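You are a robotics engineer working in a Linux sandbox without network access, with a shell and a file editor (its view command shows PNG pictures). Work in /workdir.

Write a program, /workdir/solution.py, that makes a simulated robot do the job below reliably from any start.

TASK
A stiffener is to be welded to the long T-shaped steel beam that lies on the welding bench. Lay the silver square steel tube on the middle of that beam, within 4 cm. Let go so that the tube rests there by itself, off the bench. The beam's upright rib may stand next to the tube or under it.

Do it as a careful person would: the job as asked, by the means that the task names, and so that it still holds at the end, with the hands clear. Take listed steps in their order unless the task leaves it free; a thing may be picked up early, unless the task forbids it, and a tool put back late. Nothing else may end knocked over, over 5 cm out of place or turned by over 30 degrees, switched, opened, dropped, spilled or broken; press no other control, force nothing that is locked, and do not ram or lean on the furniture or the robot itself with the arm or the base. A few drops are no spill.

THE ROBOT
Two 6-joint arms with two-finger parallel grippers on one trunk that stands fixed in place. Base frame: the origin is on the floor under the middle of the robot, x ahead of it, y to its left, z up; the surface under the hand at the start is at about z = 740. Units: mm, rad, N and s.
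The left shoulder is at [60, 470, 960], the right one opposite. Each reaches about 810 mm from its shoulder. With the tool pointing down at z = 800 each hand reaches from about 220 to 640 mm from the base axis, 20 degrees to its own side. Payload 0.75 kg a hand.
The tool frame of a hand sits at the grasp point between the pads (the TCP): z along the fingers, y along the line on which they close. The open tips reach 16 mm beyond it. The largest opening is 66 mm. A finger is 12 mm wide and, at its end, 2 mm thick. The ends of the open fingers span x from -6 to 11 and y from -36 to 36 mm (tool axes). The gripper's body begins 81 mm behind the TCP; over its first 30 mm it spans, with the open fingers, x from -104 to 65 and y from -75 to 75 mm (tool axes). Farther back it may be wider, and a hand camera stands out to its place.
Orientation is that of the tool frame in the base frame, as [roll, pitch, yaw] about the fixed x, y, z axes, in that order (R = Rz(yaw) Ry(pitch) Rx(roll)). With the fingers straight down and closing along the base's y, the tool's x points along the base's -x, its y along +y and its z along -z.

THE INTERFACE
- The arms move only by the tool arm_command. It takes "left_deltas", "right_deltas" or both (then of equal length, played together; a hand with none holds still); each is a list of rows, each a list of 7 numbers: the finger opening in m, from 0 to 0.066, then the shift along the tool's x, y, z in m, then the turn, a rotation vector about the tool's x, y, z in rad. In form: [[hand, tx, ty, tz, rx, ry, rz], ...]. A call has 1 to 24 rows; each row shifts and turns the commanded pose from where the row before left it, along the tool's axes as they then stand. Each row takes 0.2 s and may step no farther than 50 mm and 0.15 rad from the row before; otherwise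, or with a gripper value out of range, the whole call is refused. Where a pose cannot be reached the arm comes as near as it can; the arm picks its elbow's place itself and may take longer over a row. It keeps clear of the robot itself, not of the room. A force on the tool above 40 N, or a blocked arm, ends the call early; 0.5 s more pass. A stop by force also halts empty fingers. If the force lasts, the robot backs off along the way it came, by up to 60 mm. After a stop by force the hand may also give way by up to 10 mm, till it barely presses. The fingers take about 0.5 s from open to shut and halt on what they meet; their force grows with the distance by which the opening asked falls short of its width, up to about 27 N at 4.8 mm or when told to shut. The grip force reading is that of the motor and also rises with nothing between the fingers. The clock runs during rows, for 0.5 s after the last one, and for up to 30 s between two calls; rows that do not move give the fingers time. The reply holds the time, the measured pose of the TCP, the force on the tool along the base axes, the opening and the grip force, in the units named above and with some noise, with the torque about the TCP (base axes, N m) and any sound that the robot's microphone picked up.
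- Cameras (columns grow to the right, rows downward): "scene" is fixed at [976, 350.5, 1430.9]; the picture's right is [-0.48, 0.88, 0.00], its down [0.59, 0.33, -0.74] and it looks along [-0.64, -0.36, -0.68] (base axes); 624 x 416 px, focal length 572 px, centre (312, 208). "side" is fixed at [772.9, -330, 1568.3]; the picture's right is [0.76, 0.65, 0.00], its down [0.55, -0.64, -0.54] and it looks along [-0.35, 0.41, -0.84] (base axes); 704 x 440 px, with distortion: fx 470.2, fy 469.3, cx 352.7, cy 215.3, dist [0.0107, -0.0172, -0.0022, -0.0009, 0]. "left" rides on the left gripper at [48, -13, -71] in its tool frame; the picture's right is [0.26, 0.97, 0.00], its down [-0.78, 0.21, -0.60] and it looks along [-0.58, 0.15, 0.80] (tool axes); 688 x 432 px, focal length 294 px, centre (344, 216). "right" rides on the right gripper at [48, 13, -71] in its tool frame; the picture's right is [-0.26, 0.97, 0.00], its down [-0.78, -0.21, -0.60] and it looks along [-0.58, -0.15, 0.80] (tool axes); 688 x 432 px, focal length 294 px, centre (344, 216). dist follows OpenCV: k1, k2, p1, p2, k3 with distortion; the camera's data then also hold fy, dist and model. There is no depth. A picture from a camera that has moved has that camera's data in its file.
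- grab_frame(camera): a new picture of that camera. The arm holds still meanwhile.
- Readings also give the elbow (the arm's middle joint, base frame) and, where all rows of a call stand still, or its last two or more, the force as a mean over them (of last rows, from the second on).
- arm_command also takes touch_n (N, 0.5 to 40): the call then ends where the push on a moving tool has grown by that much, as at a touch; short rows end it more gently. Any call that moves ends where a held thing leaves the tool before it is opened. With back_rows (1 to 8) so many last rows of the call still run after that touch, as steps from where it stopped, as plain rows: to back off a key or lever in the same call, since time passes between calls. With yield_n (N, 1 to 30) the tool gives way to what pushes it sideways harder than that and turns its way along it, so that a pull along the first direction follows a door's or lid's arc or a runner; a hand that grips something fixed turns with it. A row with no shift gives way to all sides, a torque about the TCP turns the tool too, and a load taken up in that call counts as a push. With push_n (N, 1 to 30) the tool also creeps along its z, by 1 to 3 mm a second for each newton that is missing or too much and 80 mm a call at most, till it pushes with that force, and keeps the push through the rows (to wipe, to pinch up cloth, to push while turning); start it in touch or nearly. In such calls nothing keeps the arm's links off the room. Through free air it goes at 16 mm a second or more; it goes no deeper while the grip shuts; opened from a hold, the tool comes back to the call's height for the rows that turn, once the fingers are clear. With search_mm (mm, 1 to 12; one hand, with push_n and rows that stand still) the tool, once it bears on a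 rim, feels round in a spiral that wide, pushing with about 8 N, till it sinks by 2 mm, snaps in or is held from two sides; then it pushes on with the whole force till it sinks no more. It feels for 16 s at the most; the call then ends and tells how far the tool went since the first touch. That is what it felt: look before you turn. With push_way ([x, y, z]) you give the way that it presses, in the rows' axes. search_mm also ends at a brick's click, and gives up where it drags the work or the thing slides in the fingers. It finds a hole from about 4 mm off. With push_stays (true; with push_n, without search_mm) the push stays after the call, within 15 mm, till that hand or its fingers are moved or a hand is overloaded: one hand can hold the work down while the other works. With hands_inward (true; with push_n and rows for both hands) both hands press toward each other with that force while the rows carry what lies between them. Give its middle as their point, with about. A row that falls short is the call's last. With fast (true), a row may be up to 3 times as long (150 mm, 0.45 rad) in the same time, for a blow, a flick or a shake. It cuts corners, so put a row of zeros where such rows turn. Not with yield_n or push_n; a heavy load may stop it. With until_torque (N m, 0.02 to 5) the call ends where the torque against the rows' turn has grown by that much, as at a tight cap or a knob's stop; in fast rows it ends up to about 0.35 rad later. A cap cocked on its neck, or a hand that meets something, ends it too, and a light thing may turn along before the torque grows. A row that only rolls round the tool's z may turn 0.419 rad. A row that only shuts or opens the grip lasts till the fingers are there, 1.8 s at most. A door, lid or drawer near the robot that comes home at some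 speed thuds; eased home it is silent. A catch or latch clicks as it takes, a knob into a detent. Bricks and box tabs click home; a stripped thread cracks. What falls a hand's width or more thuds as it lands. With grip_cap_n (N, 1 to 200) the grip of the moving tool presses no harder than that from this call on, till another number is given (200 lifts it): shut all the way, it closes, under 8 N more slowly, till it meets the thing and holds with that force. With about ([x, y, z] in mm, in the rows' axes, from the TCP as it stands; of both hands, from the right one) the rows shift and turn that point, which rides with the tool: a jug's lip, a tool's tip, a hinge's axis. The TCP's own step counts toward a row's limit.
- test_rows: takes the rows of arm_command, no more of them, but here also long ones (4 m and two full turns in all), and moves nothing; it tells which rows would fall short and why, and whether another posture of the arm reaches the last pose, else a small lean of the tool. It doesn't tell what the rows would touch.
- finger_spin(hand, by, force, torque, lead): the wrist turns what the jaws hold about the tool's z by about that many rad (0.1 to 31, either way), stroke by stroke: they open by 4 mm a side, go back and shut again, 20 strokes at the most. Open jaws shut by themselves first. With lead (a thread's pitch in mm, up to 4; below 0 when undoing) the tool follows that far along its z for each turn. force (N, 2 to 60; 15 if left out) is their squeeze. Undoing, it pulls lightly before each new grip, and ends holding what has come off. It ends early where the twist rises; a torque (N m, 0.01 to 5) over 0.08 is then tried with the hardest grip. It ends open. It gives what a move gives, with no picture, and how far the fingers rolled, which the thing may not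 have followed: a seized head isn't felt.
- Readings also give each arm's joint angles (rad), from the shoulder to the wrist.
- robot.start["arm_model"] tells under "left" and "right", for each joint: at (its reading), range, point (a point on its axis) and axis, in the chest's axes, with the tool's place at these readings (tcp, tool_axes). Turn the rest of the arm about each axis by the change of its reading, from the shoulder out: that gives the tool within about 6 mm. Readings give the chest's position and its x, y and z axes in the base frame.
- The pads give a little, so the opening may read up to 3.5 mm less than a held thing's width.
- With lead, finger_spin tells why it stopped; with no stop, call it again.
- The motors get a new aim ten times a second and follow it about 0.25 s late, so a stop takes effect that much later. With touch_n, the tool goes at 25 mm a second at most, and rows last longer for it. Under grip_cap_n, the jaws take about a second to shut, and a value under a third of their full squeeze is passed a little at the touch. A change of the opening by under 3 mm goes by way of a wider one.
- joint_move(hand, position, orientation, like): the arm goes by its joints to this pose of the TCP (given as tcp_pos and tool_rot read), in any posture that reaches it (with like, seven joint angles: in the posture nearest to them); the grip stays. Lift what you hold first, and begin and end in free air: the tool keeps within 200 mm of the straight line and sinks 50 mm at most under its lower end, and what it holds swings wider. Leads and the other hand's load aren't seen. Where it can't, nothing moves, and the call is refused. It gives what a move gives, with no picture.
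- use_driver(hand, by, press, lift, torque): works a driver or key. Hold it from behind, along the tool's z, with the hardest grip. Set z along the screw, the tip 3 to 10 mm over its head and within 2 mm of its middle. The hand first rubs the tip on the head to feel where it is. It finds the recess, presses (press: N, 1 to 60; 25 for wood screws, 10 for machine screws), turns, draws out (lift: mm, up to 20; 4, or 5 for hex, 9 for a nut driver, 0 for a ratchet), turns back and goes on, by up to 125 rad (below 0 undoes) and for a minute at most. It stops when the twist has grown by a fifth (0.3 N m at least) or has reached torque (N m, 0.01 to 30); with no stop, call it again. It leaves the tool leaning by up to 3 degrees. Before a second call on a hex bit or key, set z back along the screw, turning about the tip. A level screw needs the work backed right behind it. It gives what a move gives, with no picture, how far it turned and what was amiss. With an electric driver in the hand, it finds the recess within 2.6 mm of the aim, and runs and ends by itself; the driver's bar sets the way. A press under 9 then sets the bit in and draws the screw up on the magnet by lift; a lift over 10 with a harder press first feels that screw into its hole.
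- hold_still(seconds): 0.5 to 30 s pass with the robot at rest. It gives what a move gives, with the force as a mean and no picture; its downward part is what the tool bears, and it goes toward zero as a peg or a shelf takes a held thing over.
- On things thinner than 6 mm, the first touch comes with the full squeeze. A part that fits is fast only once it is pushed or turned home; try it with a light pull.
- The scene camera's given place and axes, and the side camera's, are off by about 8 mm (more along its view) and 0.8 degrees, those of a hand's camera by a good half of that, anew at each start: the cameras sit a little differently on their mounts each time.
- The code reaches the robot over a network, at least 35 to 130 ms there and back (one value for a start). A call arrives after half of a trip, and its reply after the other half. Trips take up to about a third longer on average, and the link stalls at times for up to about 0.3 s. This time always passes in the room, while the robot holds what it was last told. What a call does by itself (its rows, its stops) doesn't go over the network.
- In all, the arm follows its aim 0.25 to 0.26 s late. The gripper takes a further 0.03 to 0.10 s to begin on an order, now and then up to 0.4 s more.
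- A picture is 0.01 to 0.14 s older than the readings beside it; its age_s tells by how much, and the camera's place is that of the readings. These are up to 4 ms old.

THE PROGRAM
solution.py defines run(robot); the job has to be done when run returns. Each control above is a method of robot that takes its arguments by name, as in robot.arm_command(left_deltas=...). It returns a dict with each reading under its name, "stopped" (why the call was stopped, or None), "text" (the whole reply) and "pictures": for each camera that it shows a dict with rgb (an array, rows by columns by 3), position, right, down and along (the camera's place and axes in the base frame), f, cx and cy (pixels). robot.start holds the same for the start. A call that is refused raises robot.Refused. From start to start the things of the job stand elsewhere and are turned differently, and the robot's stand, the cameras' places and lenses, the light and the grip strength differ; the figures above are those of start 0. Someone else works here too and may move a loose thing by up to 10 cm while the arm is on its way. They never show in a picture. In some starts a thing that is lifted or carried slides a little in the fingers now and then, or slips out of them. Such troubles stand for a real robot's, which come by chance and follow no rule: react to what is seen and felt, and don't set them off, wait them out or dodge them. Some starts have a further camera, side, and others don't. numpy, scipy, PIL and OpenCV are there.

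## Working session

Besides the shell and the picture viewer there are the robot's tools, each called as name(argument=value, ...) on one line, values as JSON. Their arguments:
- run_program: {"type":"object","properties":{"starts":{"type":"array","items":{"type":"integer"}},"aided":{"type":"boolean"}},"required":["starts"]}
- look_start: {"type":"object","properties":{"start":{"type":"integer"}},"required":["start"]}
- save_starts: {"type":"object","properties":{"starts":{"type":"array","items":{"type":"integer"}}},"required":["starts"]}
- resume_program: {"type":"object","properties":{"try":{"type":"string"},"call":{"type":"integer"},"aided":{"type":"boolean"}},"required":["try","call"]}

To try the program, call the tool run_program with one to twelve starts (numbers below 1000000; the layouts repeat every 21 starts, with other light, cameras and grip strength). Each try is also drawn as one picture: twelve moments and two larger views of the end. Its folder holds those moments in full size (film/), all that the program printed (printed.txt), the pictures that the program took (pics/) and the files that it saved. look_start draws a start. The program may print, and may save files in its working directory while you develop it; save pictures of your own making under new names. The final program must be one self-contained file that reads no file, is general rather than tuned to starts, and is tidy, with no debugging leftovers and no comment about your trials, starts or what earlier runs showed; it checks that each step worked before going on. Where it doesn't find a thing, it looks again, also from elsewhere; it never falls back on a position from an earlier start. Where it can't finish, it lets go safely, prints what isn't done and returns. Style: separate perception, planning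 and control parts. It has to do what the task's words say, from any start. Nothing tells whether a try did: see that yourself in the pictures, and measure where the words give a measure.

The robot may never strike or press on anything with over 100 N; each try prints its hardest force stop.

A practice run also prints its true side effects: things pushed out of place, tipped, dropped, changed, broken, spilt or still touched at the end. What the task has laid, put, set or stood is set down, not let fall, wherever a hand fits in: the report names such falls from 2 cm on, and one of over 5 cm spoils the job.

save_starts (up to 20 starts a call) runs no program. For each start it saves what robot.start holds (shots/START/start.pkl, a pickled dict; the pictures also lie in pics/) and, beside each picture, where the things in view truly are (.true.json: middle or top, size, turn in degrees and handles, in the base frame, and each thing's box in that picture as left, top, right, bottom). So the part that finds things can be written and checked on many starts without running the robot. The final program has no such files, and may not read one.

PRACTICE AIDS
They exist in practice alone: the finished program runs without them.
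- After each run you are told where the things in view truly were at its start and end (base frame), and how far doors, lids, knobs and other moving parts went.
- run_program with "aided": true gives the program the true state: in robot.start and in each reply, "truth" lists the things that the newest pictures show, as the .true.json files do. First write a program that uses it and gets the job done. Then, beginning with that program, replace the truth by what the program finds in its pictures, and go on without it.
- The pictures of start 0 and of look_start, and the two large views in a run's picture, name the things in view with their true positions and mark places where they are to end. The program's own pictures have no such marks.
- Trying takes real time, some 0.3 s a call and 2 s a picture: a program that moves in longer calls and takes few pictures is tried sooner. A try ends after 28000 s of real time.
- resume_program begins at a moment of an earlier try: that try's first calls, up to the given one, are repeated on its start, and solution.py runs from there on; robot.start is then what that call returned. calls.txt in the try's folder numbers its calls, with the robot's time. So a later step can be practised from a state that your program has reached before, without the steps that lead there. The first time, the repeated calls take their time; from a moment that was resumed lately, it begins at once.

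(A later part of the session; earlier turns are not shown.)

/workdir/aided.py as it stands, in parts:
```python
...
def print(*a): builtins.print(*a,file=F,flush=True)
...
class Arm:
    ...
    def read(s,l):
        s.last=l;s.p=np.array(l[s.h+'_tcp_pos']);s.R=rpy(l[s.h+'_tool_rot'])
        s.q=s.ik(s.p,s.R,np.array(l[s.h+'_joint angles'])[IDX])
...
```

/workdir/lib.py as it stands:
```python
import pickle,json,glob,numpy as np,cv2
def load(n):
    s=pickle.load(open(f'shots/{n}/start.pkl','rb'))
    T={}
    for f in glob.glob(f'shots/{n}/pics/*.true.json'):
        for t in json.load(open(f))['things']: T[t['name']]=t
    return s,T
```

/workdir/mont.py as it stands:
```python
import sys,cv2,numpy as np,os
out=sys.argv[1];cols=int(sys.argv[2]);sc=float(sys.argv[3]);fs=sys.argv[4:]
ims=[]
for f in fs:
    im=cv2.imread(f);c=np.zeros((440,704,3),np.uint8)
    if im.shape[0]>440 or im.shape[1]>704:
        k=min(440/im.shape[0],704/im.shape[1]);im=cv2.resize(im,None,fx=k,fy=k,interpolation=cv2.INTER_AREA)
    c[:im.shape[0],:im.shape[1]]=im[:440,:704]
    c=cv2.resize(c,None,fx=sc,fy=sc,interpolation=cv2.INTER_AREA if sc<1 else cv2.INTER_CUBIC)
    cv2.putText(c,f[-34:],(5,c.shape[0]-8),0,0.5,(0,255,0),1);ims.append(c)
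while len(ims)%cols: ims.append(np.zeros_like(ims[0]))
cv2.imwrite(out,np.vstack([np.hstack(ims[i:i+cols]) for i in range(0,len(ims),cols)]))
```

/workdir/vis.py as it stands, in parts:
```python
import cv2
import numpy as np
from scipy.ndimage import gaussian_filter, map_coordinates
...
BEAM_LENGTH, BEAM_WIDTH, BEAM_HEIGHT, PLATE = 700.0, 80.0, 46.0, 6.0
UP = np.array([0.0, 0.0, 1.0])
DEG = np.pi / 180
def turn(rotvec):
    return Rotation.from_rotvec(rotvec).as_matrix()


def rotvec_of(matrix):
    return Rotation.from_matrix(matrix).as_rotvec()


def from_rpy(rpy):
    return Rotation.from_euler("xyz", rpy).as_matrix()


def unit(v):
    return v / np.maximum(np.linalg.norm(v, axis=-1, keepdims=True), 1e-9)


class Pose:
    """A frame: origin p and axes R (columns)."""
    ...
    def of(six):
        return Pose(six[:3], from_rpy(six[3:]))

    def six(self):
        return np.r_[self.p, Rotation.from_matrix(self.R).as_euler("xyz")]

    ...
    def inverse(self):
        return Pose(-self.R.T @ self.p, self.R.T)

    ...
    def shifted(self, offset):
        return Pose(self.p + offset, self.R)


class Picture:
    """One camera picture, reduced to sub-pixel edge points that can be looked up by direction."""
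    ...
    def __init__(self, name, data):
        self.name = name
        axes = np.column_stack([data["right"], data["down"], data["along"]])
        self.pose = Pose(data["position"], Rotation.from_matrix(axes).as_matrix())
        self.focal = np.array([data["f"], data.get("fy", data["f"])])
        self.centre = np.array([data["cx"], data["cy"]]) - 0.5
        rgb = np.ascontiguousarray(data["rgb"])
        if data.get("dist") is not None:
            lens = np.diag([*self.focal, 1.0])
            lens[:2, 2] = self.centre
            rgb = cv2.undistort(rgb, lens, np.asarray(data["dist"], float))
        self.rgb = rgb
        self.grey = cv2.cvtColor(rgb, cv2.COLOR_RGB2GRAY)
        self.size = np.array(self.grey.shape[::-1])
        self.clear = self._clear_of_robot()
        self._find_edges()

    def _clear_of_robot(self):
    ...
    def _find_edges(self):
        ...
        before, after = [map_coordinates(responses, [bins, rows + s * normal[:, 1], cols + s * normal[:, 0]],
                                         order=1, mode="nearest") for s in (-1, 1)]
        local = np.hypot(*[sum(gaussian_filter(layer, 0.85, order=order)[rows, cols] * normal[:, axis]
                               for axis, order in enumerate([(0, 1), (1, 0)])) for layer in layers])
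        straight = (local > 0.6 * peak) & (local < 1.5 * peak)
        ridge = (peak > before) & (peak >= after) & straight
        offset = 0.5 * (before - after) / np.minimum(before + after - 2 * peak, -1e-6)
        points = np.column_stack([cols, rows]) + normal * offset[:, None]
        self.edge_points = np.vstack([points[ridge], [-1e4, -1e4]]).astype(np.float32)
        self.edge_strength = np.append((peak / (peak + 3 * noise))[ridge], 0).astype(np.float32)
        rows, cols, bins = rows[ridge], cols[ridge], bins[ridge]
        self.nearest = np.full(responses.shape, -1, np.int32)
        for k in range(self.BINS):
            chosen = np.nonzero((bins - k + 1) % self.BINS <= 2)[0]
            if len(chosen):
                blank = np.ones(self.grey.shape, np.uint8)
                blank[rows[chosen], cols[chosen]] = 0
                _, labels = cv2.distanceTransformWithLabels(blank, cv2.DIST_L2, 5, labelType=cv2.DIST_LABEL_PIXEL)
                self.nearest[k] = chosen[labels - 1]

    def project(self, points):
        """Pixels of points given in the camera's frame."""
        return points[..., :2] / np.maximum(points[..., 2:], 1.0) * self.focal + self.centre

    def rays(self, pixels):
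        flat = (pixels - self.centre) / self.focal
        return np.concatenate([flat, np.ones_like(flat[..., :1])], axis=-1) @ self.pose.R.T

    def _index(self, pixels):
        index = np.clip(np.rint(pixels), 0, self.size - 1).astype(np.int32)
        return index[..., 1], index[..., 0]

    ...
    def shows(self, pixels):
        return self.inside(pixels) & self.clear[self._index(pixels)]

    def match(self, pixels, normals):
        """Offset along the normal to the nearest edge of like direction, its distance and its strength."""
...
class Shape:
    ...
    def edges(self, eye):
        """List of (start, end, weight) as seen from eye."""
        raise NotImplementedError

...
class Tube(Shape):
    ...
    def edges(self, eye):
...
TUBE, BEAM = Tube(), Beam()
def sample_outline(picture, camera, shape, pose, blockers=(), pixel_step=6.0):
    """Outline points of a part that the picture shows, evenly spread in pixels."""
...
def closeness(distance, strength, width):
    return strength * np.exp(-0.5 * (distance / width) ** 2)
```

```bash
cd /workdir
cat > est.py <<'E'
from vis import *


class EdgeFit:
    """Best explanation of a picture's edges by a model with a Gaussian prior on its state.

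    model(state) gives (locate, normals, edge numbers, pixels per mm); locate(state) gives pixels.
    """

    UNMATCHED = 0.3
    EVIDENCE = 0.35

    def __init__(self, picture, model, mean, cov, tries=3000):
        self.picture, self.model, self.prior = picture, model, mean
        self.random = np.random.default_rng(0)
        values, vectors = np.linalg.eigh(cov)
        self.root = (vectors * np.sqrt(np.maximum(values, 0)))[:, values > 1e-12]
        size = self.root.shape[1]
        self._linearise(np.zeros(size))
        guesses = self.random.normal(size=(tries, size)) * self.random.uniform(0.3, 1.4, (tries, 1))
        spread = np.median(np.linalg.norm(self.normal_jacobian, axis=1)) if len(self.pixels) else 1.0
        width = float(np.clip(spread / 4, 2.0, 7.0))
        guesses = guesses[np.argsort(-self._merit(guesses, width))[:tries // 25]]
        guesses = self._settle(guesses, np.geomspace(1.5 * width, 1.5, 7))
        best = max((self._polish(z) for z in self._distinct(guesses, 3)), key=lambda pair: pair[0])[1]
        self.merit, best = self._polish(best)
        self._linearise(best)
        self.mean = self.prior + self.root @ best
        self.cov = self.root @ np.linalg.inv(self._system(best[None], 1.5)[0][0]) @ self.root.T
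        self.surprise = float(best @ best)
        _, distance, strength = picture.match(self.pixels, self.normals)
        self.support = closeness(distance, strength, self.tolerance)

    def _linearise(self, z):
        state = self.prior + self.root @ z
        locate, self.normals, self.numbers, scale = self.model(state)
        self.origin, self.pixels = z, locate(state)
        self.jacobian = np.stack([(locate(state + 1e-3 * way) - self.pixels) / 1e-3 for way in self.root.T], axis=-1)
        self.normal_jacobian = np.einsum("ni,nid->nd", self.normals, self.jacobian)
        _, edge, count = np.unique(self.numbers, return_inverse=True, return_counts=True)
        self.tolerance = np.hypot(1.0, 0.5 * scale)
        self.information = 1 / (np.hypot(0.5, 0.4 * scale) ** 2 * np.maximum(count[edge] / 2, 2))

    def _pixels(self, zs):
        moved = (zs - self.origin) @ self.jacobian.reshape(-1, len(self.origin)).T
        return (self.pixels + moved.reshape(len(zs), -1, 2)).astype(np.float32)

    def _merit(self, zs, width=0.0):
        pixels = self._pixels(zs)
        _, distance, strength = self.picture.match(pixels, self.normals)
        gain = closeness(distance, strength, np.maximum(width, self.tolerance)) - self.UNMATCHED
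        return self.EVIDENCE * (gain * self.picture.shows(pixels)).sum(axis=1) - 0.5 * (zs ** 2).sum(axis=1)

    def _system(self, zs, width):
        pixels = self._pixels(zs)
        across, distance, strength = self.picture.match(pixels, self.normals)
        weight = closeness(distance, strength, np.maximum(width, 1.3 * self.tolerance))
        weight = weight * self.picture.shows(pixels) * self.information
        weighted = self.normal_jacobian.T * weight[:, None, :]
        return weighted @ self.normal_jacobian + np.eye(zs.shape[1]), (weighted @ across[..., None])[..., 0] - zs

    def _settle(self, zs, widths):
        for width in widths:
            matrix, gradient = self._system(zs, width)
            zs = zs + np.linalg.solve(matrix, gradient[..., None])[..., 0]
        return zs[np.argsort(-self._merit(zs))]

    def _distinct(self, zs, count):
        chosen = []
        for z in zs:
            if len(chosen) < count and all(np.abs(self.normal_jacobian @ (z - c)).max(initial=0) > 5 for c in chosen):
                chosen.append(z)
        return chosen

    def _polish(self, z):
        """Shakes a solution by a few pixels, so that it can leave a neighbouring parallel edge."""
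        self._linearise(z)
        stiffness = self.normal_jacobian.T @ self.normal_jacobian / max(len(self.pixels), 1) / 2.0 ** 2
        shake = np.linalg.cholesky(np.linalg.inv(stiffness + np.eye(len(z))))
        zs = z + (self.random.normal(size=(50, len(z))) * np.linspace(0, 1.3, 50)[:, None]) @ shake.T
        z = self._settle(zs, (3.0, 2.5, 2.0, 1.5, 1.5, 1.5))[0]
        return float(self._merit(z[None])[0]), z


FINGER_OUTLINES = np.array([[(14.4, -8.3, -10), (8, 0, 16), (-2.4, 0, 16), (-5.3, 0, -10)],
                            [(14.2, 8.2, -10), (8, 0, 16), (-2.4, 0, 16), (-7.6, 0, -10)]])


def calibrate_mount(picture, mount, opening):
    """Corrects a hand camera's pose in the tool frame by the outline of the two fingers."""
    corners = FINGER_OUTLINES + np.array([[[0, -opening / 2, 0]], [[0, opening / 2, 0]]])
    corners = corners * [1, -np.sign(mount.p[1]), 1]
    starts, ways = corners[:, :3].reshape(-1, 3), np.diff(corners, axis=1).reshape(-1, 3)
    shares = np.linspace(0.12, 0.88, 14)[:, None]
    points = (starts[:, None] + shares * ways[:, None]).reshape(-1, 3)
    numbers = np.repeat(np.arange(len(starts)), len(shares))
    silhouette = picture.robot_outline()

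    def corrected(state):
        return Pose(mount.p + state[:3], mount.R @ turn(state[3:]))

    def locate(state, where=points):
        return picture.project(corrected(state).inverse()(where))

    def model(state):
        tangents = locate(state, points + unit(ways)[numbers]) - locate(state)
        return locate, unit(tangents @ [[0, 1], [-1, 0]]), numbers, np.zeros(len(points))

    fit = EdgeFit(silhouette, model, np.zeros(6), np.diag([4.0] * 3 + [0.4 * DEG] * 3) ** 2)
    return (corrected(fit.mean), fit.support.mean())


def propose(picture, shape, count):
    """Poses on the bench at which a part would explain long straight edges of the picture, best first."""
    found = cv2.createLineSegmentDetector(cv2.LSD_REFINE_STD, 0.8, 0.6, 1.0).detect(picture.grey)[0]
    segments = np.zeros((0, 2, 2)) if found is None else found.reshape(-1, 2, 2).astype(float)
    lengths = np.linalg.norm(segments[:, 1] - segments[:, 0], axis=1)
    eye, back = picture.pose.p, picture.pose.inverse()
    anchors = ([(y, z) for y in (-19, 19) for z in (-19, 19)] if shape is TUBE
               else [(-40, PLATE), (40, PLATE), (0, BEAM_HEIGHT)])
    scored, used = [], 0
    for segment in segments[np.argsort(-lengths)][:int((lengths > 14).sum())]:
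        rays = picture.rays(segment)
        if used >= 120 or rays[:, 2].max() > -0.1:
            continue
        for number, (y, z) in enumerate(anchors):
            ends = eye + rays * ((shape.rest_z + z - eye[2]) / rays[:, 2:])
            span, middle = np.linalg.norm(ends[1] - ends[0]), ends.mean(axis=0)
            if not (0.12 * shape.length < span < 1.15 * shape.length and in_work_area(middle, shape.length / 2)):
                break
            used += number == 0
            way = unit(ends[1] - ends[0])
            axes = np.column_stack([way, np.cross(UP, way), UP])
            pose = Pose(middle - axes @ [0, y, z], axes)
            slack = max(shape.length - span, 0) / 2 + 10
            shifts = np.arange(-slack, slack, 4.0)[:, None] * way
            points, ways, weights, _ = shape.outline(pose.inverse()(eye), shape.length / 24)
            placed = pose(points) + shifts[:, None]
            pixels = picture.project(back(placed))
            tangents = picture.project(back(placed + ways @ axes.T)) - pixels
            _, distance, strength = picture.match(pixels, unit(tangents @ [[0, 1], [-1, 0]]))
            gain = (closeness(distance, strength, 1.8) - EdgeFit.UNMATCHED) * picture.shows(pixels)
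            scores = gain @ weights / weights.sum()
            best = pose.shifted(shifts[scores.argmax()])
            if in_work_area(best.p):
                scored.append((scores.max(), best))
    chosen = []
    for score, pose in sorted(scored, key=lambda pair: -pair[0]):
        if len(chosen) < count and not any(same_place(pose, other, 15, 5 * DEG) for _, other in chosen):
            chosen.append((score, pose))
    return chosen


def in_work_area(point, margin=0.0):
    return 150 - margin < point[0] < 800 + margin and abs(point[1]) < 600 + margin


def same_place(a, b, distance, angle):
    return np.linalg.norm((a.p - b.p)[:2]) < distance and abs(a.R[:, 0] @ b.R[:, 0]) > np.cos(angle)
E
python - <<'E'
s=open('/workdir/vis.py').read()
s=s.replace("        self._find_edges()\n","        self._index_edges(*self._find_edges())\n")
s=s.replace("""        self.edge_points = np.vstack([points[ridge], [-1e4, -1e4]]).astype(np.float32)
        self.edge_strength = np.append((peak / (peak + 3 * noise))[ridge], 0).astype(np.float32)
        rows, cols, bins = rows[ridge], cols[ridge], bins[ridge]
        self.nearest = np.full(responses.shape, -1, np.int32)
""","""        return rows[ridge], cols[ridge], bins[ridge], points[ridge], (peak / (peak + 3 * noise))[ridge]

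    def _index_edges(self, rows, cols, bins, points, strength):
        self.edges = rows, cols, bins, points, strength
        self.edge_points = np.vstack([points, [-1e4, -1e4]]).astype(np.float32)
        self.edge_strength = np.append(strength, 0).astype(np.float32)
        self.nearest = np.full((self.BINS, *self.grey.shape), -1, np.int32)
""")
s=s.replace("""    def project(self, points):""","""    def robot_outline(self):
        \"\"\"The same picture with only the edges where the dark robot borders on something lighter.\"\"\"
        outline = copy.copy(self)
        blocked = (~self.clear).astype(np.uint8)
        border = (blocked > 0) & (cv2.erode(blocked, np.ones((9, 9), np.uint8)) == 0)
        keep = border[self.edges[0], self.edges[1]]
        outline._index_edges(*[values[keep] for values in self.edges])
        outline.clear = np.ones_like(self.clear)
        return outline

    def project(self, points):""").replace("import cv2\n","import copy\n\nimport cv2\n",1)
open('/workdir/vis.py','w').write(s)
E
cat > t1.py <<'E'
from est import *
from lib import *
import time,sys
np.set_printoptions(suppress=True,precision=1,linewidth=200)
M=pickle.load(open('/tmp/M.pkl','rb'));errs=[]
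for n in range(int(sys.argv[1]),40,2):
    s,T=load(n);line=f'{n:2d}';t0=time.time()
    for i,h in enumerate(('left','right')):
        P=Picture(h,s['pictures'][h]);tool=Pose(s[h+'_tcp_pos'],from_rpy(s[h+'_tool_rot']))
        m,sup=calibrate_mount(P,tool.inverse()@P.pose,s[h+'_gripper_width'])
        e=m.p*[1,1-2*i,1]-[48,-12.7,-71]-M[2*n+i,:3];line+=f' {np.linalg.norm(e):.1f}/{sup:.2f}'
    for c in('scene','side'):
        P=Picture(c,s['pictures'][c])
        for sh,nm in((BEAM,'tee beam'),(TUBE,'box tube')):
            tp=Pose.of(np.r_[T[nm]['centre'],0,0,T[nm]['yaw']*DEG])
            C=propose(P,sh,4)
            line+=' | '+' '.join(f"{sc:.2f}{'*' if same_place(p,tp,40,6*DEG) else ' '}"[1:] for sc,p in C)
    print(line,round(time.time()-t0,1),flush=True)
E
export OMP_NUM_THREADS=1 OPENBLAS_NUM_THREADS=1; python t1.py 0 > /tmp/a & python t1.py 1 > /tmp/b; wait; sort -n /tmp/a /tmp/b
```

```text
 0 1.3/0.89 0.3/0.92 | .45* .12* .08  .07  | .40* .33  .27* .25  | .48* .17* .14  .11  | .42  .39* .25  .24  6.0
 1 0.4/0.90 1.2/0.89 | .45* .13  .08  .08  | .44* .27  .24  .21  | .33* .15  .14* .09  | .39  .30* .23  .19  6.4
 2 0.7/0.89 1.6/0.90 | .46* .13  .10* .08  | .32* .25  .25  .23  | .45* .20* .17  .14  | .37  .36* .33  .28  5.2
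 3 1.2/0.87 0.6/0.91 | .40* .38* .10* .05  | .29  .27* .20  .19  | .43* .17* .16  .15  | .31* .25  .24  .20  5.8
 4 0.9/0.92 1.0/0.88 | .44* .18* .16  .10  | .36* .28  .28  .28  | .49* .36* .16* .14  | .33* .33  .30  .19  5.9
 5 1.5/0.88 1.1/0.88 | .45* .09* .06  .05  | .31* .28  .22  .22  | .32* .10  .07  .07  | .48* .31  .31  .27  6.0
 6 0.9/0.92 1.5/0.90 | .41* .08  .08  .06  | .32* .30  .19  .19  | .46* .11* .10  .08  | .38* .25  .22  .21  5.4
 7 0.3/0.81 0.4/0.83 | .46* .07  .06* .06  | .40* .25  .23  .20  | .43* .16  .14  .08  | .39* .22  .20  .20  6.1
 8 1.0/0.86 0.8/0.85 | .31* .14  .12  .09  | .48* .32  .30  .30  | .37* .16  .14  .14  | .45* .27  .24  .23  5.2
 9 2.7/0.87 1.0/0.91 | .44* .10  .07  .05  | .37* .32  .23  .20  | .38* .18* .17  .12* | .44  .28* .22  .21  6.2
10 1.0/0.90 0.9/0.92 | .41* .40* .10* .09  | .37* .26  .25  .20  | .42* .13  .13* .12* | .34* .32  .30* .30  6.1
11 0.3/0.92 1.6/0.89 | .44* .38* .20  .19* | .35* .27  .25  .23  | .50* .08  .07  .06  | .44* .27  .27  .19  6.3
12 0.4/0.92 0.7/0.91 | .37* .27  .25* .12  | .30* .21  .18  .17  | .40* .16  .15* .12  | .29* .17  .16  .15  4.5
13 0.8/0.86 0.2/0.92 | .46* .24  .20  .10* | .41* .33  .25  .23  | .48* .18  .16  .15* | .39* .38  .37  .36  5.1
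14 1.3/0.87 1.9/0.87 | .36* .09  .08  .07  | .26* .25  .23  .20  | .50* .18* .17  .13  | .39* .21  .17  .17  4.8
15 1.7/0.84 0.3/0.88 | .38* .13  .13  .12* | .32  .31* .27  .25  | .42* .10  .07* .07  | .34  .34  .32* .17* 5.3
16 1.0/0.87 1.5/0.86 | .42* .19* .11  .11* | .40* .39  .28  .26  | .44* .15* .14* .14  | .39  .35* .34  .25  4.9
17 0.2/0.92 0.7/0.76 | .41* .41* .12  .09* | .35* .28  .26  .25  | .38* .14  .12  .09  | .47* .30  .23  .22  5.2
18 1.7/0.89 0.3/0.92 | .46* .14  .11  .11  | .39* .30  .24  .22  | .51* .15  .15* .14  | .41* .37  .36  .35  4.8
19 0.7/0.90 0.7/0.91 | .42* .07  .06  .06  | .29* .22  .20  .19  | .41* .16  .13  .10  | .43* .25  .23  .22  5.9
20 0.5/0.83 0.8/0.90 | .39* .05  .04  .03* | .37  .32* .21  .20  | .47* .21* .19  .19  | .46* .41  .26  .26  5.0
21 1.1/0.90 0.6/0.91 | .39* .12  .11  .10  | .29* .25  .24  .24  | .48* .10* .10  .07  | .38* .24  .23  .21  5.6
22 0.4/0.88 1.4/0.88 | .41* .06  .06  .06  | .39* .20* .17  .17  | .51* .31* .20  .20  | .48* .28  .27  .26  4.5
23 1.1/0.89 0.6/0.91 | .42* .31* .16  .15* | .40* .36  .22  .21  | .44* .16* .16* .15  | .36  .35  .34* .27  5.5
24 1.5/0.89 0.4/0.92 | .42* .11* .10  .09* | .35* .25  .24  .24  | .42* .14* .13  .13* | .41  .36* .30  .21  5.1
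25 0.4/0.91 0.8/0.91 | .47* .14* .09* .08  | .36* .29  .20  .19  | .42* .27  .09  .09  | .36* .19  .19* .18  5.2
26 1.1/0.91 0.8/0.90 | .43* .13* .11  .10  | .40* .37  .30  .25  | .34* .11  .09  .09* | .46* .27  .27  .26  6.3
27 1.6/0.91 0.6/0.84 | .45* .06  .05* .05  | .47* .22  .22  .22  | .45* .20  .14  .10  | .38* .28  .26  .22  4.6
28 0.6/0.81 0.4/0.86 | .40* .10  .06  .05  | .33  .29* .22  .19  | .43* .16* .12* .12  | .33  .31* .25  .22  7.8
29 2.7/0.74 0.8/0.90 | .39* .05  .05  .04  | .38* .34  .32  .26  | .34* .12* .07* .05* | .30* .26  .17  .17  6.4
30 0.8/0.90 1.7/0.83 | .45* .20  .18* .14  | .38* .28  .27  .27  | .46* .11  .10* .09  | .35* .33  .23  .21  6.5
31 0.7/0.87 1.1/0.86 | .45* .24* .18* .13  | .41* .23  .22  .21  | .35* .13* .10  .09* | .34* .29  .28  .28  6.4
32 1.2/0.89 1.0/0.91 | .47* .18  .14  .12  | .53* .34  .22  .21  | .39* .08  .06  .06* | .29  .24* .23  .20  5.6
33 0.4/0.91 0.4/0.78 | .43* .14  .12  .11* | .32  .28* .26  .26  | .39* .17  .16  .15  | .52* .34  .23  .21  5.6
34 0.3/0.86 0.6/0.90 | .48* .18* .14  .13  | .38* .36  .29  .27  | .38* .22* .20* .16  | .30* .25  .25  .24  5.2
35 0.3/0.91 1.2/0.88 | .46* .11  .10  .09  | .45* .21  .20  .18  | .46* .24* .17  .11  | .39  .39* .33  .31  4.9
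36 0.5/0.92 0.6/0.90 | .45* .07  .07  .05  | .34* .31  .27  .25  | .39* .18* .16  .13  | .38  .30* .28  .27  5.4
37 0.6/0.91 1.0/0.86 | .44* .33  .12* .10  | .42* .30  .20  .20  | .47* .24* .14  .13  | .29  .25* .17  .17  4.4
38 1.0/0.82 1.5/0.83 | .48* .15* .12  .11  | .31  .24  .23  .22  | .43* .11* .06  .04  | .34  .34* .31  .24  5.0
39 0.6/0.90 0.4/0.90 | .44* .10  .09* .08  | .35* .19  .18  .18  | .41* .18  .13  .12  | .40* .24  .21  .19  4.6
```

```bash
cd /workdir; cat > t2.py <<'E'
from est import *
from lib import *
o=[]
for n,c in((38,'scene'),(37,'side'),(32,'side'),(15,'side'),(28,'scene'),(23,'side')):
    s,T=load(n);P=Picture(c,s['pictures'][c]);im=P.rgb[...,::-1].copy()
    for k,(sc,p) in enumerate(propose(P,TUBE,4)):
        pts,_,_=sample_outline(P,P.pose,TUBE,p,pixel_step=3);u=P.project(P.pose.inverse()(p(pts)))
        for x in np.rint(u).astype(int): im[x[1],x[0]]=[(0,0,255),(0,255,0),(255,0,0),(255,0,255)][k]
        cv2.putText(im,f'{k}',tuple(int(v) for v in u.mean(0)),0,.5,(0,0,255),1)
    k=np.zeros((440,704,3),np.uint8);k[:im.shape[0],:im.shape[1]]=im;o.append(k[20:420,60:640])
cv2.imwrite('/tmp/m.png',np.vstack([np.hstack(o[:3]),np.hstack(o[3:])]))
E
python t2.py
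```

```text
(no output)
```

View /tmp/m.png

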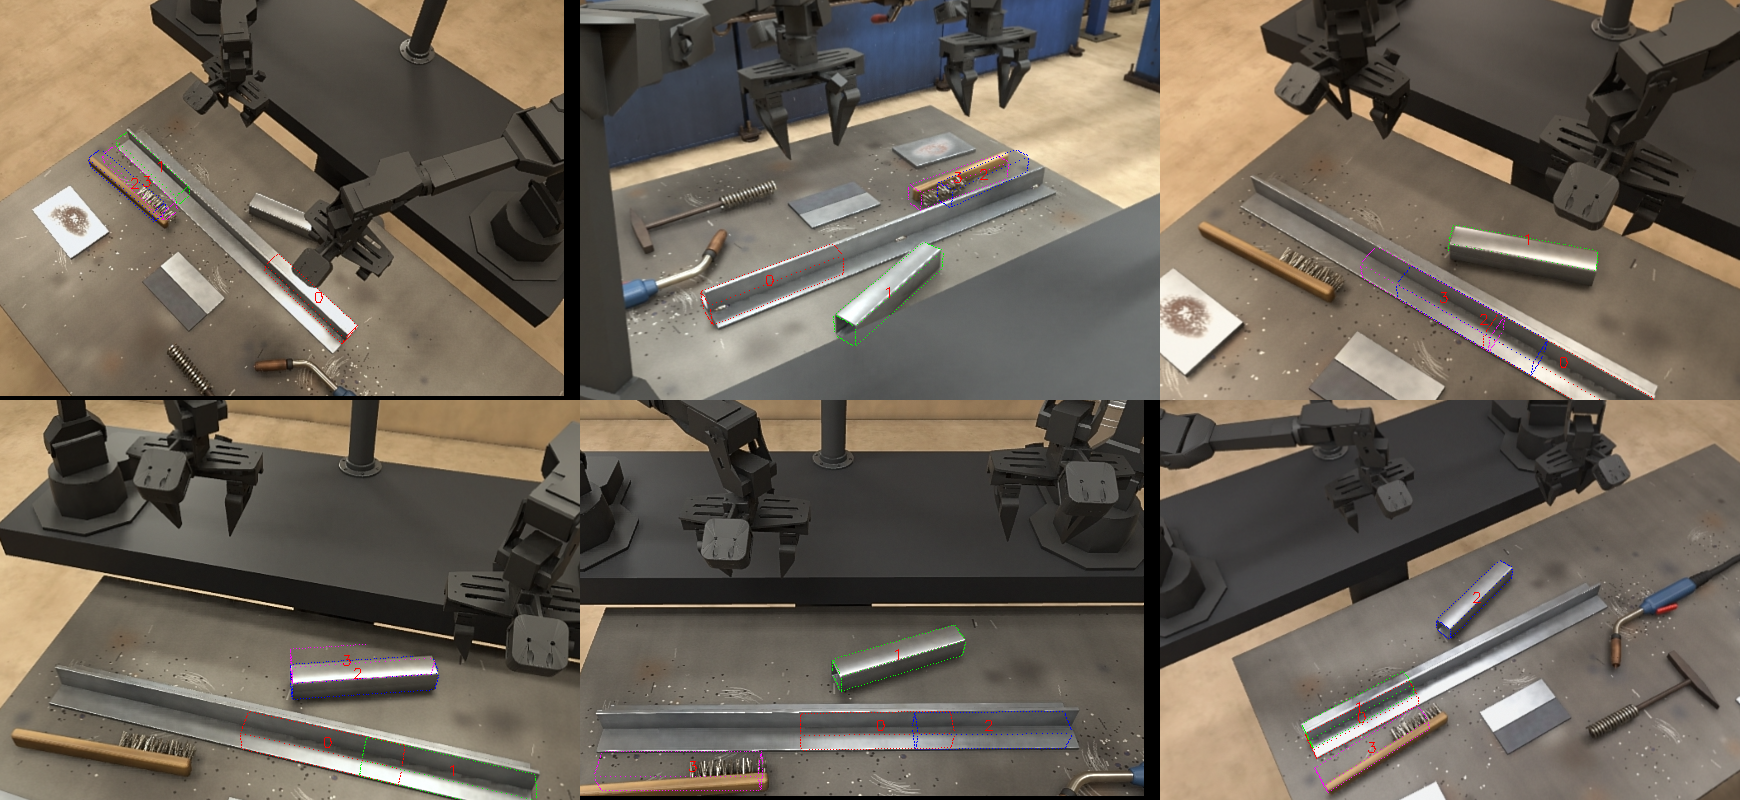

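```bash
cd /workdir; python - <<'E'
s=open('vis.py').read()
s=s.replace("""    def project(self, points):""","""    def masked(self, pixels, radius):
        \"\"\"The same picture with the surroundings of these pixels left out.\"\"\"
        marks = np.zeros(self.grey.shape, np.uint8)
        marks[self._index(pixels)] = 1
        other = copy.copy(self)
        other.clear = self.clear & (cv2.dilate(marks, np.ones((2 * radius + 1,) * 2, np.uint8)) == 0)
        return other

    def coloured(self, pixels):
        rgb = self.rgb[self._index(pixels)].astype(float)
        return np.ptp(rgb, axis=-1) > 0.42 * rgb.max(axis=-1) + 5

    def project(self, points):""")
s=s.replace("""    def rays(self, pixels):
        flat = (pixels - self.centre) / self.focal
        return np.concatenate([flat, np.ones_like(flat[..., :1])], axis=-1) @ self.pose.R.T
""","""    def rays(self, pixels):
        \"\"\"Lines of sight through pixels, in the camera's frame.\"\"\"
        flat = (pixels - self.centre) / self.focal
        return np.concatenate([flat, np.ones_like(flat[..., :1])], axis=-1)
""")
open('vis.py','w').write(s)
s=open('est.py').read()
s=s.replace("def propose(picture, shape, count):","def propose(picture, camera, shape, count):")
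s=s.replace("eye, back = picture.pose.p, picture.pose.inverse()","eye, back = camera.p, camera.inverse()")
s=s.replace("rays = picture.rays(segment)","rays = picture.rays(segment) @ camera.R.T")
s=s.replace("""            scores = gain @ weights / weights.sum()
""","""            scores = gain @ weights / weights.sum() - 0.6 * picture.coloured(pixels).mean(axis=1)
""")
s+='''

class Sighting:
    """How well one picture bore out a part: edge support (0 to 1) and the number of outline points in view."""

    def __init__(self, support):
        self.points = len(support)
        self.support = float(support.mean()) if len(support) else 0.0

    def __bool__(self):
        return self.points >= 25 and self.support >= 0.45


class Scene:
    """Joint Gaussian estimate of the parts' poses and of each camera's error.

    Every block has six numbers, a shift and a turn. A hand's block is the error of its tool pose; a held
    tube's block is its pose in the tool frame.
    """

    BLOCKS = ("tube", "beam", "scene", "side", "left", "right")

    def __init__(self, start):
        self.state, self.cov = np.zeros(6 * len(self.BLOCKS)), np.zeros((6 * len(self.BLOCKS),) * 2)
        self.known, self.holder = set(), None
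        self.given_mount, self.mount, self.last_read = {}, {}, {}
        for name in ("scene", "side"):
            self.loosen(name, 7.0, 0.7 * DEG)
        for hand in HANDS:
            self.loosen(hand, 4.0, 3.5 * DEG)
            self.last_read[hand] = Pose(start[hand + "_tcp_pos"], from_rpy(start[hand + "_tool_rot"]))

    def block(self, name):
        first = 6 * self.BLOCKS.index(name)
        return slice(first, first + 6)

    def loosen(self, name, shift, angle):
        block = self.block(name)
        self.cov[block, block] += np.diag(np.r_[np.ones(3) * shift, np.ones(3) * angle] ** 2)

    def assume(self, shape, pose, shift, angle):
        block = self.block(shape.name)
        self.state[block] = pose.six()
        self.cov[block, :] = self.cov[:, block] = 0
        self.loosen(shape.name, shift, angle)
        self.known.add(shape)

    def assume_on_bench(self, shape, pose, shift=20.0, angle=3 * DEG):
        self.assume(shape, pose, np.array([shift, shift, 0]), np.array([0, 0, angle]))

    def calibrate(self, picture, read, opening):
        hand = picture.name
        self.given_mount[hand] = read.inverse() @ picture.pose
        mount, support = calibrate_mount(picture, self.given_mount[hand], opening)
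        self.mount[hand] = mount if support > 0.55 else self.given_mount[hand]
        return support > 0.55

    def true_tool(self, hand, read, state=None):
        error = (self.state if state is None else state)[self.block(hand)]
        return Pose(read.p + error[:3], read.R @ turn(error[3:]))

    def reading_for(self, hand, true):
        error = self.state[self.block(hand)]
        return Pose(true.p - error[:3], true.R @ turn(-error[3:]))

    def note_move(self, hand, read):
        """The error of the tool pose drifts as the arm's posture changes."""
        step = self.last_read[hand].inverse() @ read
        travel, swing = np.linalg.norm(step.p), np.linalg.norm(rotvec_of(step.R))
        self.loosen(hand, 0.4 + 0.012 * travel, (0.2 + 0.004 * travel) * DEG + 0.03 * swing)
        self.last_read[hand] = read

    def camera(self, picture, state=None):
        if picture.name in HANDS:
            read = picture.pose @ self.given_mount[picture.name].inverse()
            return self.true_tool(picture.name, read, state) @ self.mount[picture.name]
        error = (self.state if state is None else state)[self.block(picture.name)]
        return Pose(picture.pose.p + error[:3], picture.pose.R @ turn(error[3:]))

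    def pose(self, shape, state=None):
        pose = Pose.of((self.state if state is None else state)[self.block(shape.name)])
        if shape is TUBE and self.holder:
            return self.true_tool(self.holder, self.last_read[self.holder], state) @ pose
        return pose

    def grip(self):
        return Pose.of(self.state[self.block("tube")])

    def take(self, hand):
        """The pads centre the tube and turn it parallel to themselves."""
        held = self.true_tool(hand, self.last_read[hand]).inverse() @ self.pose(TUBE)
        along = held.R[:, 0] * np.sign(held.R[0, 0])
        aligned = Pose.of(np.r_[held.p * [1, 0, 1], np.pi, -np.arcsin(along[2]), 0])
        self.assume(TUBE, aligned, np.array([3.0, 1.0, 2.0]), np.array([1.5, 2.0, 0.8]) * DEG)
        self.loosen(hand, 1.5, 1.0 * DEG)
        self.holder = hand

    def release(self, shift, angle):
        pose, hand, self.holder = self.pose(TUBE), self.holder, None
        self.assume(TUBE, pose, shift, angle)
        self.loosen(hand, 1.5, 1.0 * DEG)

    def observe(self, picture, shapes, required=None):
        """Fits the parts to a picture. The estimate takes the result only if the required parts were seen."""
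        if picture.name in HANDS:
            self.note_move(picture.name, picture.pose @ self.given_mount[picture.name].inverse())

        def model(state):
            camera, poses = self.camera(picture, state), {s: self.pose(s, state) for s in self.known}
            samples = [sample_outline(picture, camera, s, poses[s], [p for p in poses.items() if p[0] is not s])
                       for s in shapes]

            def in_camera(other):
                back = self.camera(picture, other).inverse()
                return np.vstack([(back @ self.pose(s, other))(sample[0]) for s, sample in zip(shapes, samples)])

            numbers = np.concatenate([sample[2] + 100 * i for i, sample in enumerate(samples)])
            return (lambda other: picture.project(in_camera(other)), np.vstack([sample[1] for sample in samples]),
                    numbers, picture.focal[0] / in_camera(state)[:, 2])

        fit = self.fit = EdgeFit(picture, model, self.state, self.cov)
        seen = {s: Sighting(fit.support[fit.numbers // 100 == i]) for i, s in enumerate(shapes)}
        if all(seen[s] for s in required or shapes):
            self.state, self.cov = fit.mean, fit.cov
        return seen

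    def candidates(self, shape, pictures):
        """Places on the bench where the part may lie, those first that several pictures agree on."""
        found = []
        for picture in pictures:
            camera = self.camera(picture)
            if shape is TUBE and BEAM in self.known:
                beam = self.pose(BEAM)
                points = BEAM.outline(beam.inverse()(camera.p), 1.0)[0]
                picture = picture.masked(picture.project(camera.inverse()(beam(points))), 2)
            found.append(propose(picture, camera, shape, 3))
        ranked = []
        for score, pose in (pair for pairs in found for pair in pairs):
            total = sum(max([s for s, other in pairs if same_place(pose, other, 35, 8 * DEG)], default=0)
                        for pairs in found)
            if score > 0.12:
                ranked.append((total + 0.1 * score, pose))
        chosen = []
        for total, pose in sorted(ranked, key=lambda pair: -pair[0]):
            if not any(same_place(pose, other, 35, 8 * DEG) for _, other in chosen):
                chosen.append((total, pose))
        return chosen
'''
s=s.replace("FINGER_OUTLINES = ","HANDS = ('left', 'right')\nFINGER_OUTLINES = ",1)
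open('est.py','w').write(s)
E
cat > replay.py <<'E'
from est import *
import pickle,sys,time,os
np.set_printoptions(suppress=True,precision=1,linewidth=220)
def draw(sc,P,name):
    im=P.rgb[...,::-1].copy();f=sc.fit
    for u,s in zip(f.pixels,f.support): cv2.circle(im,(int(u[0]*8),int(u[1]*8)),9,(0,255,0) if s>.4 else (0,0,255),-1,cv2.LINE_AA,3)
    cv2.imwrite(name,im)
def rel(t,b):
    r=b.inverse()@t
    if b.R[1,0]<0: r=Pose([0,0,0],turn([0,0,np.pi]))@r
    return np.r_[r.p,(np.degrees(np.arctan2(r.R[1,0],r.R[0,0]))+90)%180-90]
os.makedirs('/tmp/dbg',exist_ok=True)
for d in sys.argv[1:]:
    st,L=pickle.load(open(d+'/log.pkl','rb'));sc=Scene(st);T={t['name']:t for t in st['truth']}
    tp=lambda n:Pose.of(np.r_[np.array(T[n]['centre'])-[0,0,23*(n=='tee beam')],0,0,T[n]['yaw']*DEG])
    pics={c:Picture(c,p) for c,p in st['pictures'].items()}
    sc.calibrate(pics['left'],sc.last_read['left'],st['left_gripper_width'])
    fx=[pics['scene'],pics['side']]
    for sh in(BEAM,TUBE):
        sc.assume_on_bench(sh,sc.candidates(sh,fx)[0][1])
        for P in fx: sc.observe(P,[sh])
    print(d,'tube',sc.pose(TUBE).p-tp('box tube').p,'beam',sc.pose(BEAM).p-tp('tee beam').p)
    for i,(tag,l) in enumerate(L):
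        if tag=='shut': sc.take('left')
        if tag=='open' and sc.holder: sc.release(2.5,np.array([3,1,1])*DEG)
        if tag=='squeeze': sc.loosen('tube',np.array([8,2,1]),DEG);sc.loosen('beam',np.array([3,1,0]),np.array([0,0,.3])*DEG)
        if tag=='set': sc.loosen('tube',1,DEG);sc.loosen('left',1.5,DEG)
        if tag=='up': sc.loosen('beam',np.array([1,.5,0]),np.array([0,0,.1])*DEG)
        if not tag.startswith('pic_'): continue
        for t in l['truth']:T[t['name']]=t
        c,p=next(iter(l['pictures'].items()))
        if c!='left':continue
        if sc.holder: sc.loosen('tube',np.array([.5,0,.5]),np.array([0,.5,0])*DEG)
        P=Picture(c,p);t0=time.time();seen=sc.observe(P,[TUBE,BEAM],[TUBE]);draw(sc,P,f'/tmp/dbg/{d.split("start")[-1]}_{tag[4:]}.png')
        e=sc.state[sc.block('left')];tool=sc.true_tool('left',sc.last_read['left'])
        g=sc.pose(TUBE);g=Pose(g.p,g.R*([1,1,1] if g.R[1,0]>0 else [-1,-1,1]))
        print(f' {tag[4:]:7s}',*[f'{seen[s].support:.2f}/{seen[s].points:3d}' for s in(TUBE,BEAM)],f'z2 {sc.fit.surprise:4.1f} relerr',rel(sc.pose(TUBE),sc.pose(BEAM))-rel(tp('box tube'),tp('tee beam')),'hand',e[:3],np.degrees(e[3:]),'tcp',g.inverse()(tool.p),f'tilt {np.degrees(np.arccos(abs(g.R[2,2]))):.0f}/{T["box tube"]["tilt"]}')
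E
export OMP_NUM_THREADS=1 OPENBLAS_NUM_THREADS=1; time (python replay.py runs/006_start{4,7} > /tmp/a & python replay.py runs/006_start{9,11} > /tmp/b; wait); cat /tmp/a /tmp/b
```

```text
runs/006_start4 tube [-5.9  3.8  0. ] beam [-5.3  3.5 -0. ]
 high    0.77/103 0.76/471 z2  2.7 relerr [-0.1  0.6 -0.  -0.1] hand [-2.3  3.  -0.4] [ 0.4  1.6 -1.5] tcp [143.2  -0.9 211.2] tilt 0/0
 mid     0.84/130 0.86/409 z2  0.5 relerr [-0.2  0.5 -0.  -0.1] hand [-2.   3.7  0.4] [ 0.5  1.7 -1.6] tcp [115.4  -2.8 126.2] tilt 0/0
 pre     0.84/119 0.85/380 z2  0.2 relerr [-0.2  0.5 -0.  -0.1] hand [-2.   4.3  0.3] [ 0.5  1.8 -1.7] tcp [ 6.5 -2.9 51.2] tilt nan/0
 grasp   0.82/138 0.81/258 z2  0.7 relerr [-0.1  0.5 -0.  -0.1] hand [-2.   4.4 -0.5] [ 0.5  1.8 -1.7] tcp [ 4.8 -3.2 18.7] tilt 0/0
 lift    0.85/122 0.83/300 z2  0.7 relerr [-0.4  0.2  0.8 -0.1] hand [-2.   4.6  0.1] [ 0.7  1.9 -1.7] tcp [ 5.4  0.1 17.7] tilt 1/0
 beside  0.77/119 0.83/242 z2  0.3 relerr [-0.3  1.3  1.2 -0.2] hand [-2.   4.7  0.1] [ 1.1  1.6 -1.7] tcp [ 4.7  0.1 17.7] tilt 1/1
 over    0.74/115 0.86/223 z2  0.6 relerr [ 1.   0.4  0.8 -0.1] hand [-2.1  5.2  0.4] [ 0.7  1.5 -1.5] tcp [ 4.3  0.1 17.7] tilt 1/1
 set     0.65/116 0.85/236 z2  1.4 relerr [1.4 1.4 1.5 0.2] hand [-2.9  5.8  0.7] [ 0.7  1.5 -1.6] tcp [ 4.9  0.1 18. ] tilt 0/1
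 above   0.82/114 0.82/306 z2  0.9 relerr [2.9 0.8 1.8 0.1] hand [-2.6  4.9  1.3] [ 0.7  1.6 -1.5] tcp [ 2.9 -9.9 50.7] tilt 1/0
 strad   0.75/123 0.82/323 z2  0.5 relerr [3.  0.8 1.8 0.1] hand [-2.7  5.8  1.4] [ 0.8  1.6 -1.6] tcp [  4.4 -11.5  24.5] tilt 0/0
 squeeze 0.80/ 92 0.85/214 z2  2.7 relerr [3.7 1.4 1.8 0. ] hand [-2.7  6.   1.6] [ 0.8  1.6 -1.6] tcp [ 5.8 -3.2 23.9] tilt 0/0
 end     0.76/ 99 0.74/216 z2  1.6 relerr [ 4.4  0.3  2.  -0.1] hand [-3.3  4.7  1.2] [ 1.   1.2 -1.4] tcp [155.7   2.1 210. ] tilt 0/0
runs/006_start7 tube [  8.8 -11.1  -0. ] beam [ 8.4 -9.5  0. ]
 high    0.72/105 0.73/445 z2  6.3 relerr [-1.  -0.6  0.   0. ] hand [ 2.3 -5.4  2.3] [-1.5 -1.3  4.2] tcp [137.8   2.8 215.1] tilt 0/0
 mid     0.84/137 0.84/391 z2  0.6 relerr [-1.  -0.5  0.  -0. ] hand [ 1.8 -6.   2. ] [-1.3 -1.3  4.2] tcp [108.7   7.2 126.8] tilt 0/0
 pre     0.80/121 0.83/318 z2  1.0 relerr [-1.1 -0.3  0.  -0. ] hand [ 0.1 -6.5  1.8] [-1.2 -1.4  4.1] tcp [-0.8  7.  51.7] tilt 0/0
 grasp   0.82/136 0.74/222 z2  0.7 relerr [-1.  -0.2  0.  -0.1] hand [-0.2 -6.2  1.2] [-1.3 -1.5  4.2] tcp [-3.7  5.4 20.6] tilt 0/0
 lift    0.86/121 0.79/308 z2  0.4 relerr [-1.7  0.1  0.9  0.4] hand [-0.3 -6.1  1.9] [-1.3 -1.4  4.1] tcp [-4.   0.4 20.6] tilt 2/1
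 beside  0.73/117 0.85/181 z2  0.4 relerr [-1.9  0.1  0.6 -0.5] hand [ 0.1 -6.   2. ] [-1.4 -0.9  4. ] tcp [-4.   0.4 20.6] tilt 2/2
 over    0.78/111 0.82/223 z2  1.1 relerr [-1.9  1.   0.7 -0.5] hand [-0.5 -5.5  1.8] [-2.3 -0.8  4.1] tcp [-4.5  0.4 20.5] tilt 2/1
 set     0.76/112 0.86/234 z2  0.3 relerr [-0.7  1.4  1.2 -0. ] hand [-1.2 -4.5  1.8] [-2.6 -0.9  4.1] tcp [-4.8  0.4 20.5] tilt 3/2
 above   0.79/113 0.83/301 z2  4.2 relerr [-4.3  2.  -1.1  0.3] hand [-1.1 -0.1  3.7] [-2.3 -0.7  3.9] tcp [ 4.4 -7.5 56.3] tilt 2/0
 strad   0.74/135 0.78/320 z2  2.3 relerr [-3.4  2.2 -0.9  0.3] hand [-1.6 -0.4  3.7] [-2.3 -0.6  3.7] tcp [ 2.7 -7.4 24.6] tilt 2/0
 squeeze 0.82/122 0.85/247 z2  3.2 relerr [-3.1  1.4 -0.8 -0.3] hand [-1.5 -0.2  3.8] [-2.3 -0.6  3.7] tcp [ 3.7 -2.  24.8] tilt 2/0
 end     0.77/ 88 0.72/201 z2  1.9 relerr [-1.   1.  -1.  -0.2] hand [ 0.4 -2.   5.6] [-2.4 -0.3  3.7] tcp [143.4  -2.5 223.2] tilt 2/0
runs/006_start9 tube [-4.9 -0.8  0. ] beam [-4.2 -0.1 -0. ]
 high    0.81/103 0.78/449 z2  2.9 relerr [-0.3  0.3 -0.   0. ] hand [-2.2 -0.5  1.6] [-0.9 -1.4  5.5] tcp [140.6   1.3 214.4] tilt 0/0
 mid     0.85/130 0.86/389 z2  0.4 relerr [-0.3  0.3 -0.  -0. ] hand [-2.2  0.3  2.1] [-0.8 -1.4  5.4] tcp [112.6   2.2 123.5] tilt 0/0
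 pre     0.85/121 0.84/355 z2  0.3 relerr [-0.3  0.4 -0.  -0. ] hand [-2.3 -0.4  1.8] [-0.6 -1.6  5.3] tcp [ 2.2  2.9 51. ] tilt 0/0
 grasp   0.84/141 0.79/218 z2  1.3 relerr [-0.3  0.4 -0.  -0. ] hand [-2.  -0.4  0.8] [-0.8 -1.5  5.4] tcp [ 1.6  2.3 17.8] tilt 0/0
 lift    0.87/136 0.83/155 z2  0.8 relerr [-0.8 -0.2  1.   0.3] hand [-2.  -0.2  1.4] [-0.7 -1.4  5.4] tcp [ 1.3  0.3 17.6] tilt 2/2
 beside  0.76/136 0.81/206 z2  0.4 relerr [-0.   2.1  1.7 -0. ] hand [-2.5 -0.3  1.8] [-0.7 -1.2  5.2] tcp [ 0.3  0.4 17.4] tilt 1/1
 over    0.79/131 0.85/227 z2  0.7 relerr [0.2 1.3 1.1 0.4] hand [-2.7  0.1  1.9] [-1.2 -1.2  5.4] tcp [-0.1  0.4 17.2] tilt 1/1
 set     0.78/150 0.84/173 z2  0.7 relerr [1.1 1.9 2.1 0. ] hand [-2.9  0.3  2.7] [-0.9 -1.2  5.3] tcp [ 0.1  0.4 17.3] tilt 1/2
 above   0.76/115 0.81/306 z2  2.0 relerr [ 1.5  1.5  1.9 -0.1] hand [-4.5  0.9  4. ] [-1.2 -1.2  5.3] tcp [ 1.  -6.5 53.5] tilt 0/0
 strad   0.73/136 0.84/265 z2  2.0 relerr [ 2.6  1.6  2.1 -0.1] hand [-4.4  0.8  2.7] [-1.2 -1.2  5.3] tcp [-0.1 -7.5 21.2] tilt 1/0
 squeeze 0.83/157 0.86/254 z2  3.2 relerr [ 2.6 -0.3  2.3 -0.2] hand [-4.4  0.5  3. ] [-1.2 -1.2  5.3] tcp [ 0.2  0.3 20.9] tilt 1/0
 end     0.77/118 0.73/206 z2  1.2 relerr [ 2.4  0.4  2.9 -0. ] hand [-3.3  0.9  3.3] [-1.2 -1.2  5.6] tcp [146.    9.1 209.8] tilt 1/0
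runs/006_start11 tube [ 8.4 -5.4 -0. ] beam [ 8.6 -6.6  0. ]
 high    0.79/108 0.78/481 z2  4.8 relerr [-0.2  0.4  0.  -0.1] hand [ 2.8 -4.2  2.7] [ 0.5 -2.5 -2.5] tcp [138.8   3.4 215.6] tilt 0/0
 mid     0.86/136 0.86/406 z2  2.1 relerr [-0.4  0.4  0.  -0.1] hand [ 3.7 -2.9  4.7] [ 0.4 -2.4 -2.9] tcp [110.1   3.  127.8] tilt 0/0
 pre     0.84/114 0.85/371 z2  1.4 relerr [-0.4  0.3  0.  -0.1] hand [ 3.9 -1.5  3.4] [ 0.7 -2.  -3. ] tcp [ 0.5  1.  57.4] tilt 0/0
 grasp   0.82/137 0.80/225 z2  0.9 relerr [-0.4  0.4  0.  -0.1] hand [ 4.2 -1.6  3.1] [ 0.4 -2.2 -3.1] tcp [ 0.4  0.9 21.8] tilt 0/0
 lift    0.84/117 0.85/292 z2  0.7 relerr [-0.1  0.7  1.4 -0.7] hand [ 4.2 -1.5  3.3] [ 0.8 -2.  -3. ] tcp [-0.6  0.  20.8] tilt 2/2
 beside  0.83/115 0.81/245 z2  0.3 relerr [-0.4  0.2  1.  -0.4] hand [ 4.1 -1.5  3.3] [ 0.9 -2.5 -2.7] tcp [-0.7  0.1 20.6] tilt 2/1
 over    0.78/111 0.84/214 z2  2.0 relerr [ 0.7  1.2  1.  -0.6] hand [ 3.5 -0.9  3.4] [ 0.  -2.6 -2.3] tcp [-0.8  0.1 20.5] tilt 1/1
 set     0.72/110 0.86/225 z2  0.9 relerr [ 1.5  0.8  1.2 -0. ] hand [ 3.2 -0.3  3.8] [-0.2 -2.5 -2.4] tcp [-0.6  0.1 20.7] tilt 1/1
 above   0.86/110 0.86/292 z2  1.6 relerr [1.6 1.4 1.5 0.4] hand [ 2.1 -0.7  5. ] [-0.1 -2.6 -2.1] tcp [-0.3 -6.7 54. ] tilt 1/0
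 strad   0.77/126 0.81/307 z2  1.3 relerr [2.1 1.4 1.4 0.3] hand [ 2.1 -0.3  4.1] [-0.1 -2.5 -2.2] tcp [-0.2 -7.8 26.6] tilt 1/0
 squeeze 0.71/ 64 0.86/240 z2  2.9 relerr [ 2.8 -0.9  1.7  0.4] hand [2.1 0.2 4.4] [-0.1 -2.5 -2.3] tcp [ 2.3 -1.  25.3] tilt 0/0
 end     0.75/ 76 0.77/194 z2  5.2 relerr [ 4.  -0.7  0.6  0.9] hand [4.  0.8 8.2] [-0.1 -2.6 -1.8] tcp [148.1  -3.2 220.9] tilt 2/0/workdir/replay.py:37: RuntimeWarning: invalid value encountered in arccos
  print(f' {tag[4:]:7s}',*[f'{seen[s].support:.2f}/{seen[s].points:3d}' for s in(TUBE,BEAM)],f'z2 {sc.fit.surprise:4.1f} relerr',rel(sc.pose(TUBE),sc.pose(BEAM))-rel(tp('box tube'),tp('tee beam')),'hand',e[:3],np.degrees(e[3:]),'tcp',g.inverse()(tool.p),f'tilt {np.degrees(np.arccos(abs(g.R[2,2]))):.0f}/{T["box tube"]["tilt"]}')

real	0m40.857s
user	1m16.808s
sys	0m1.411s
```

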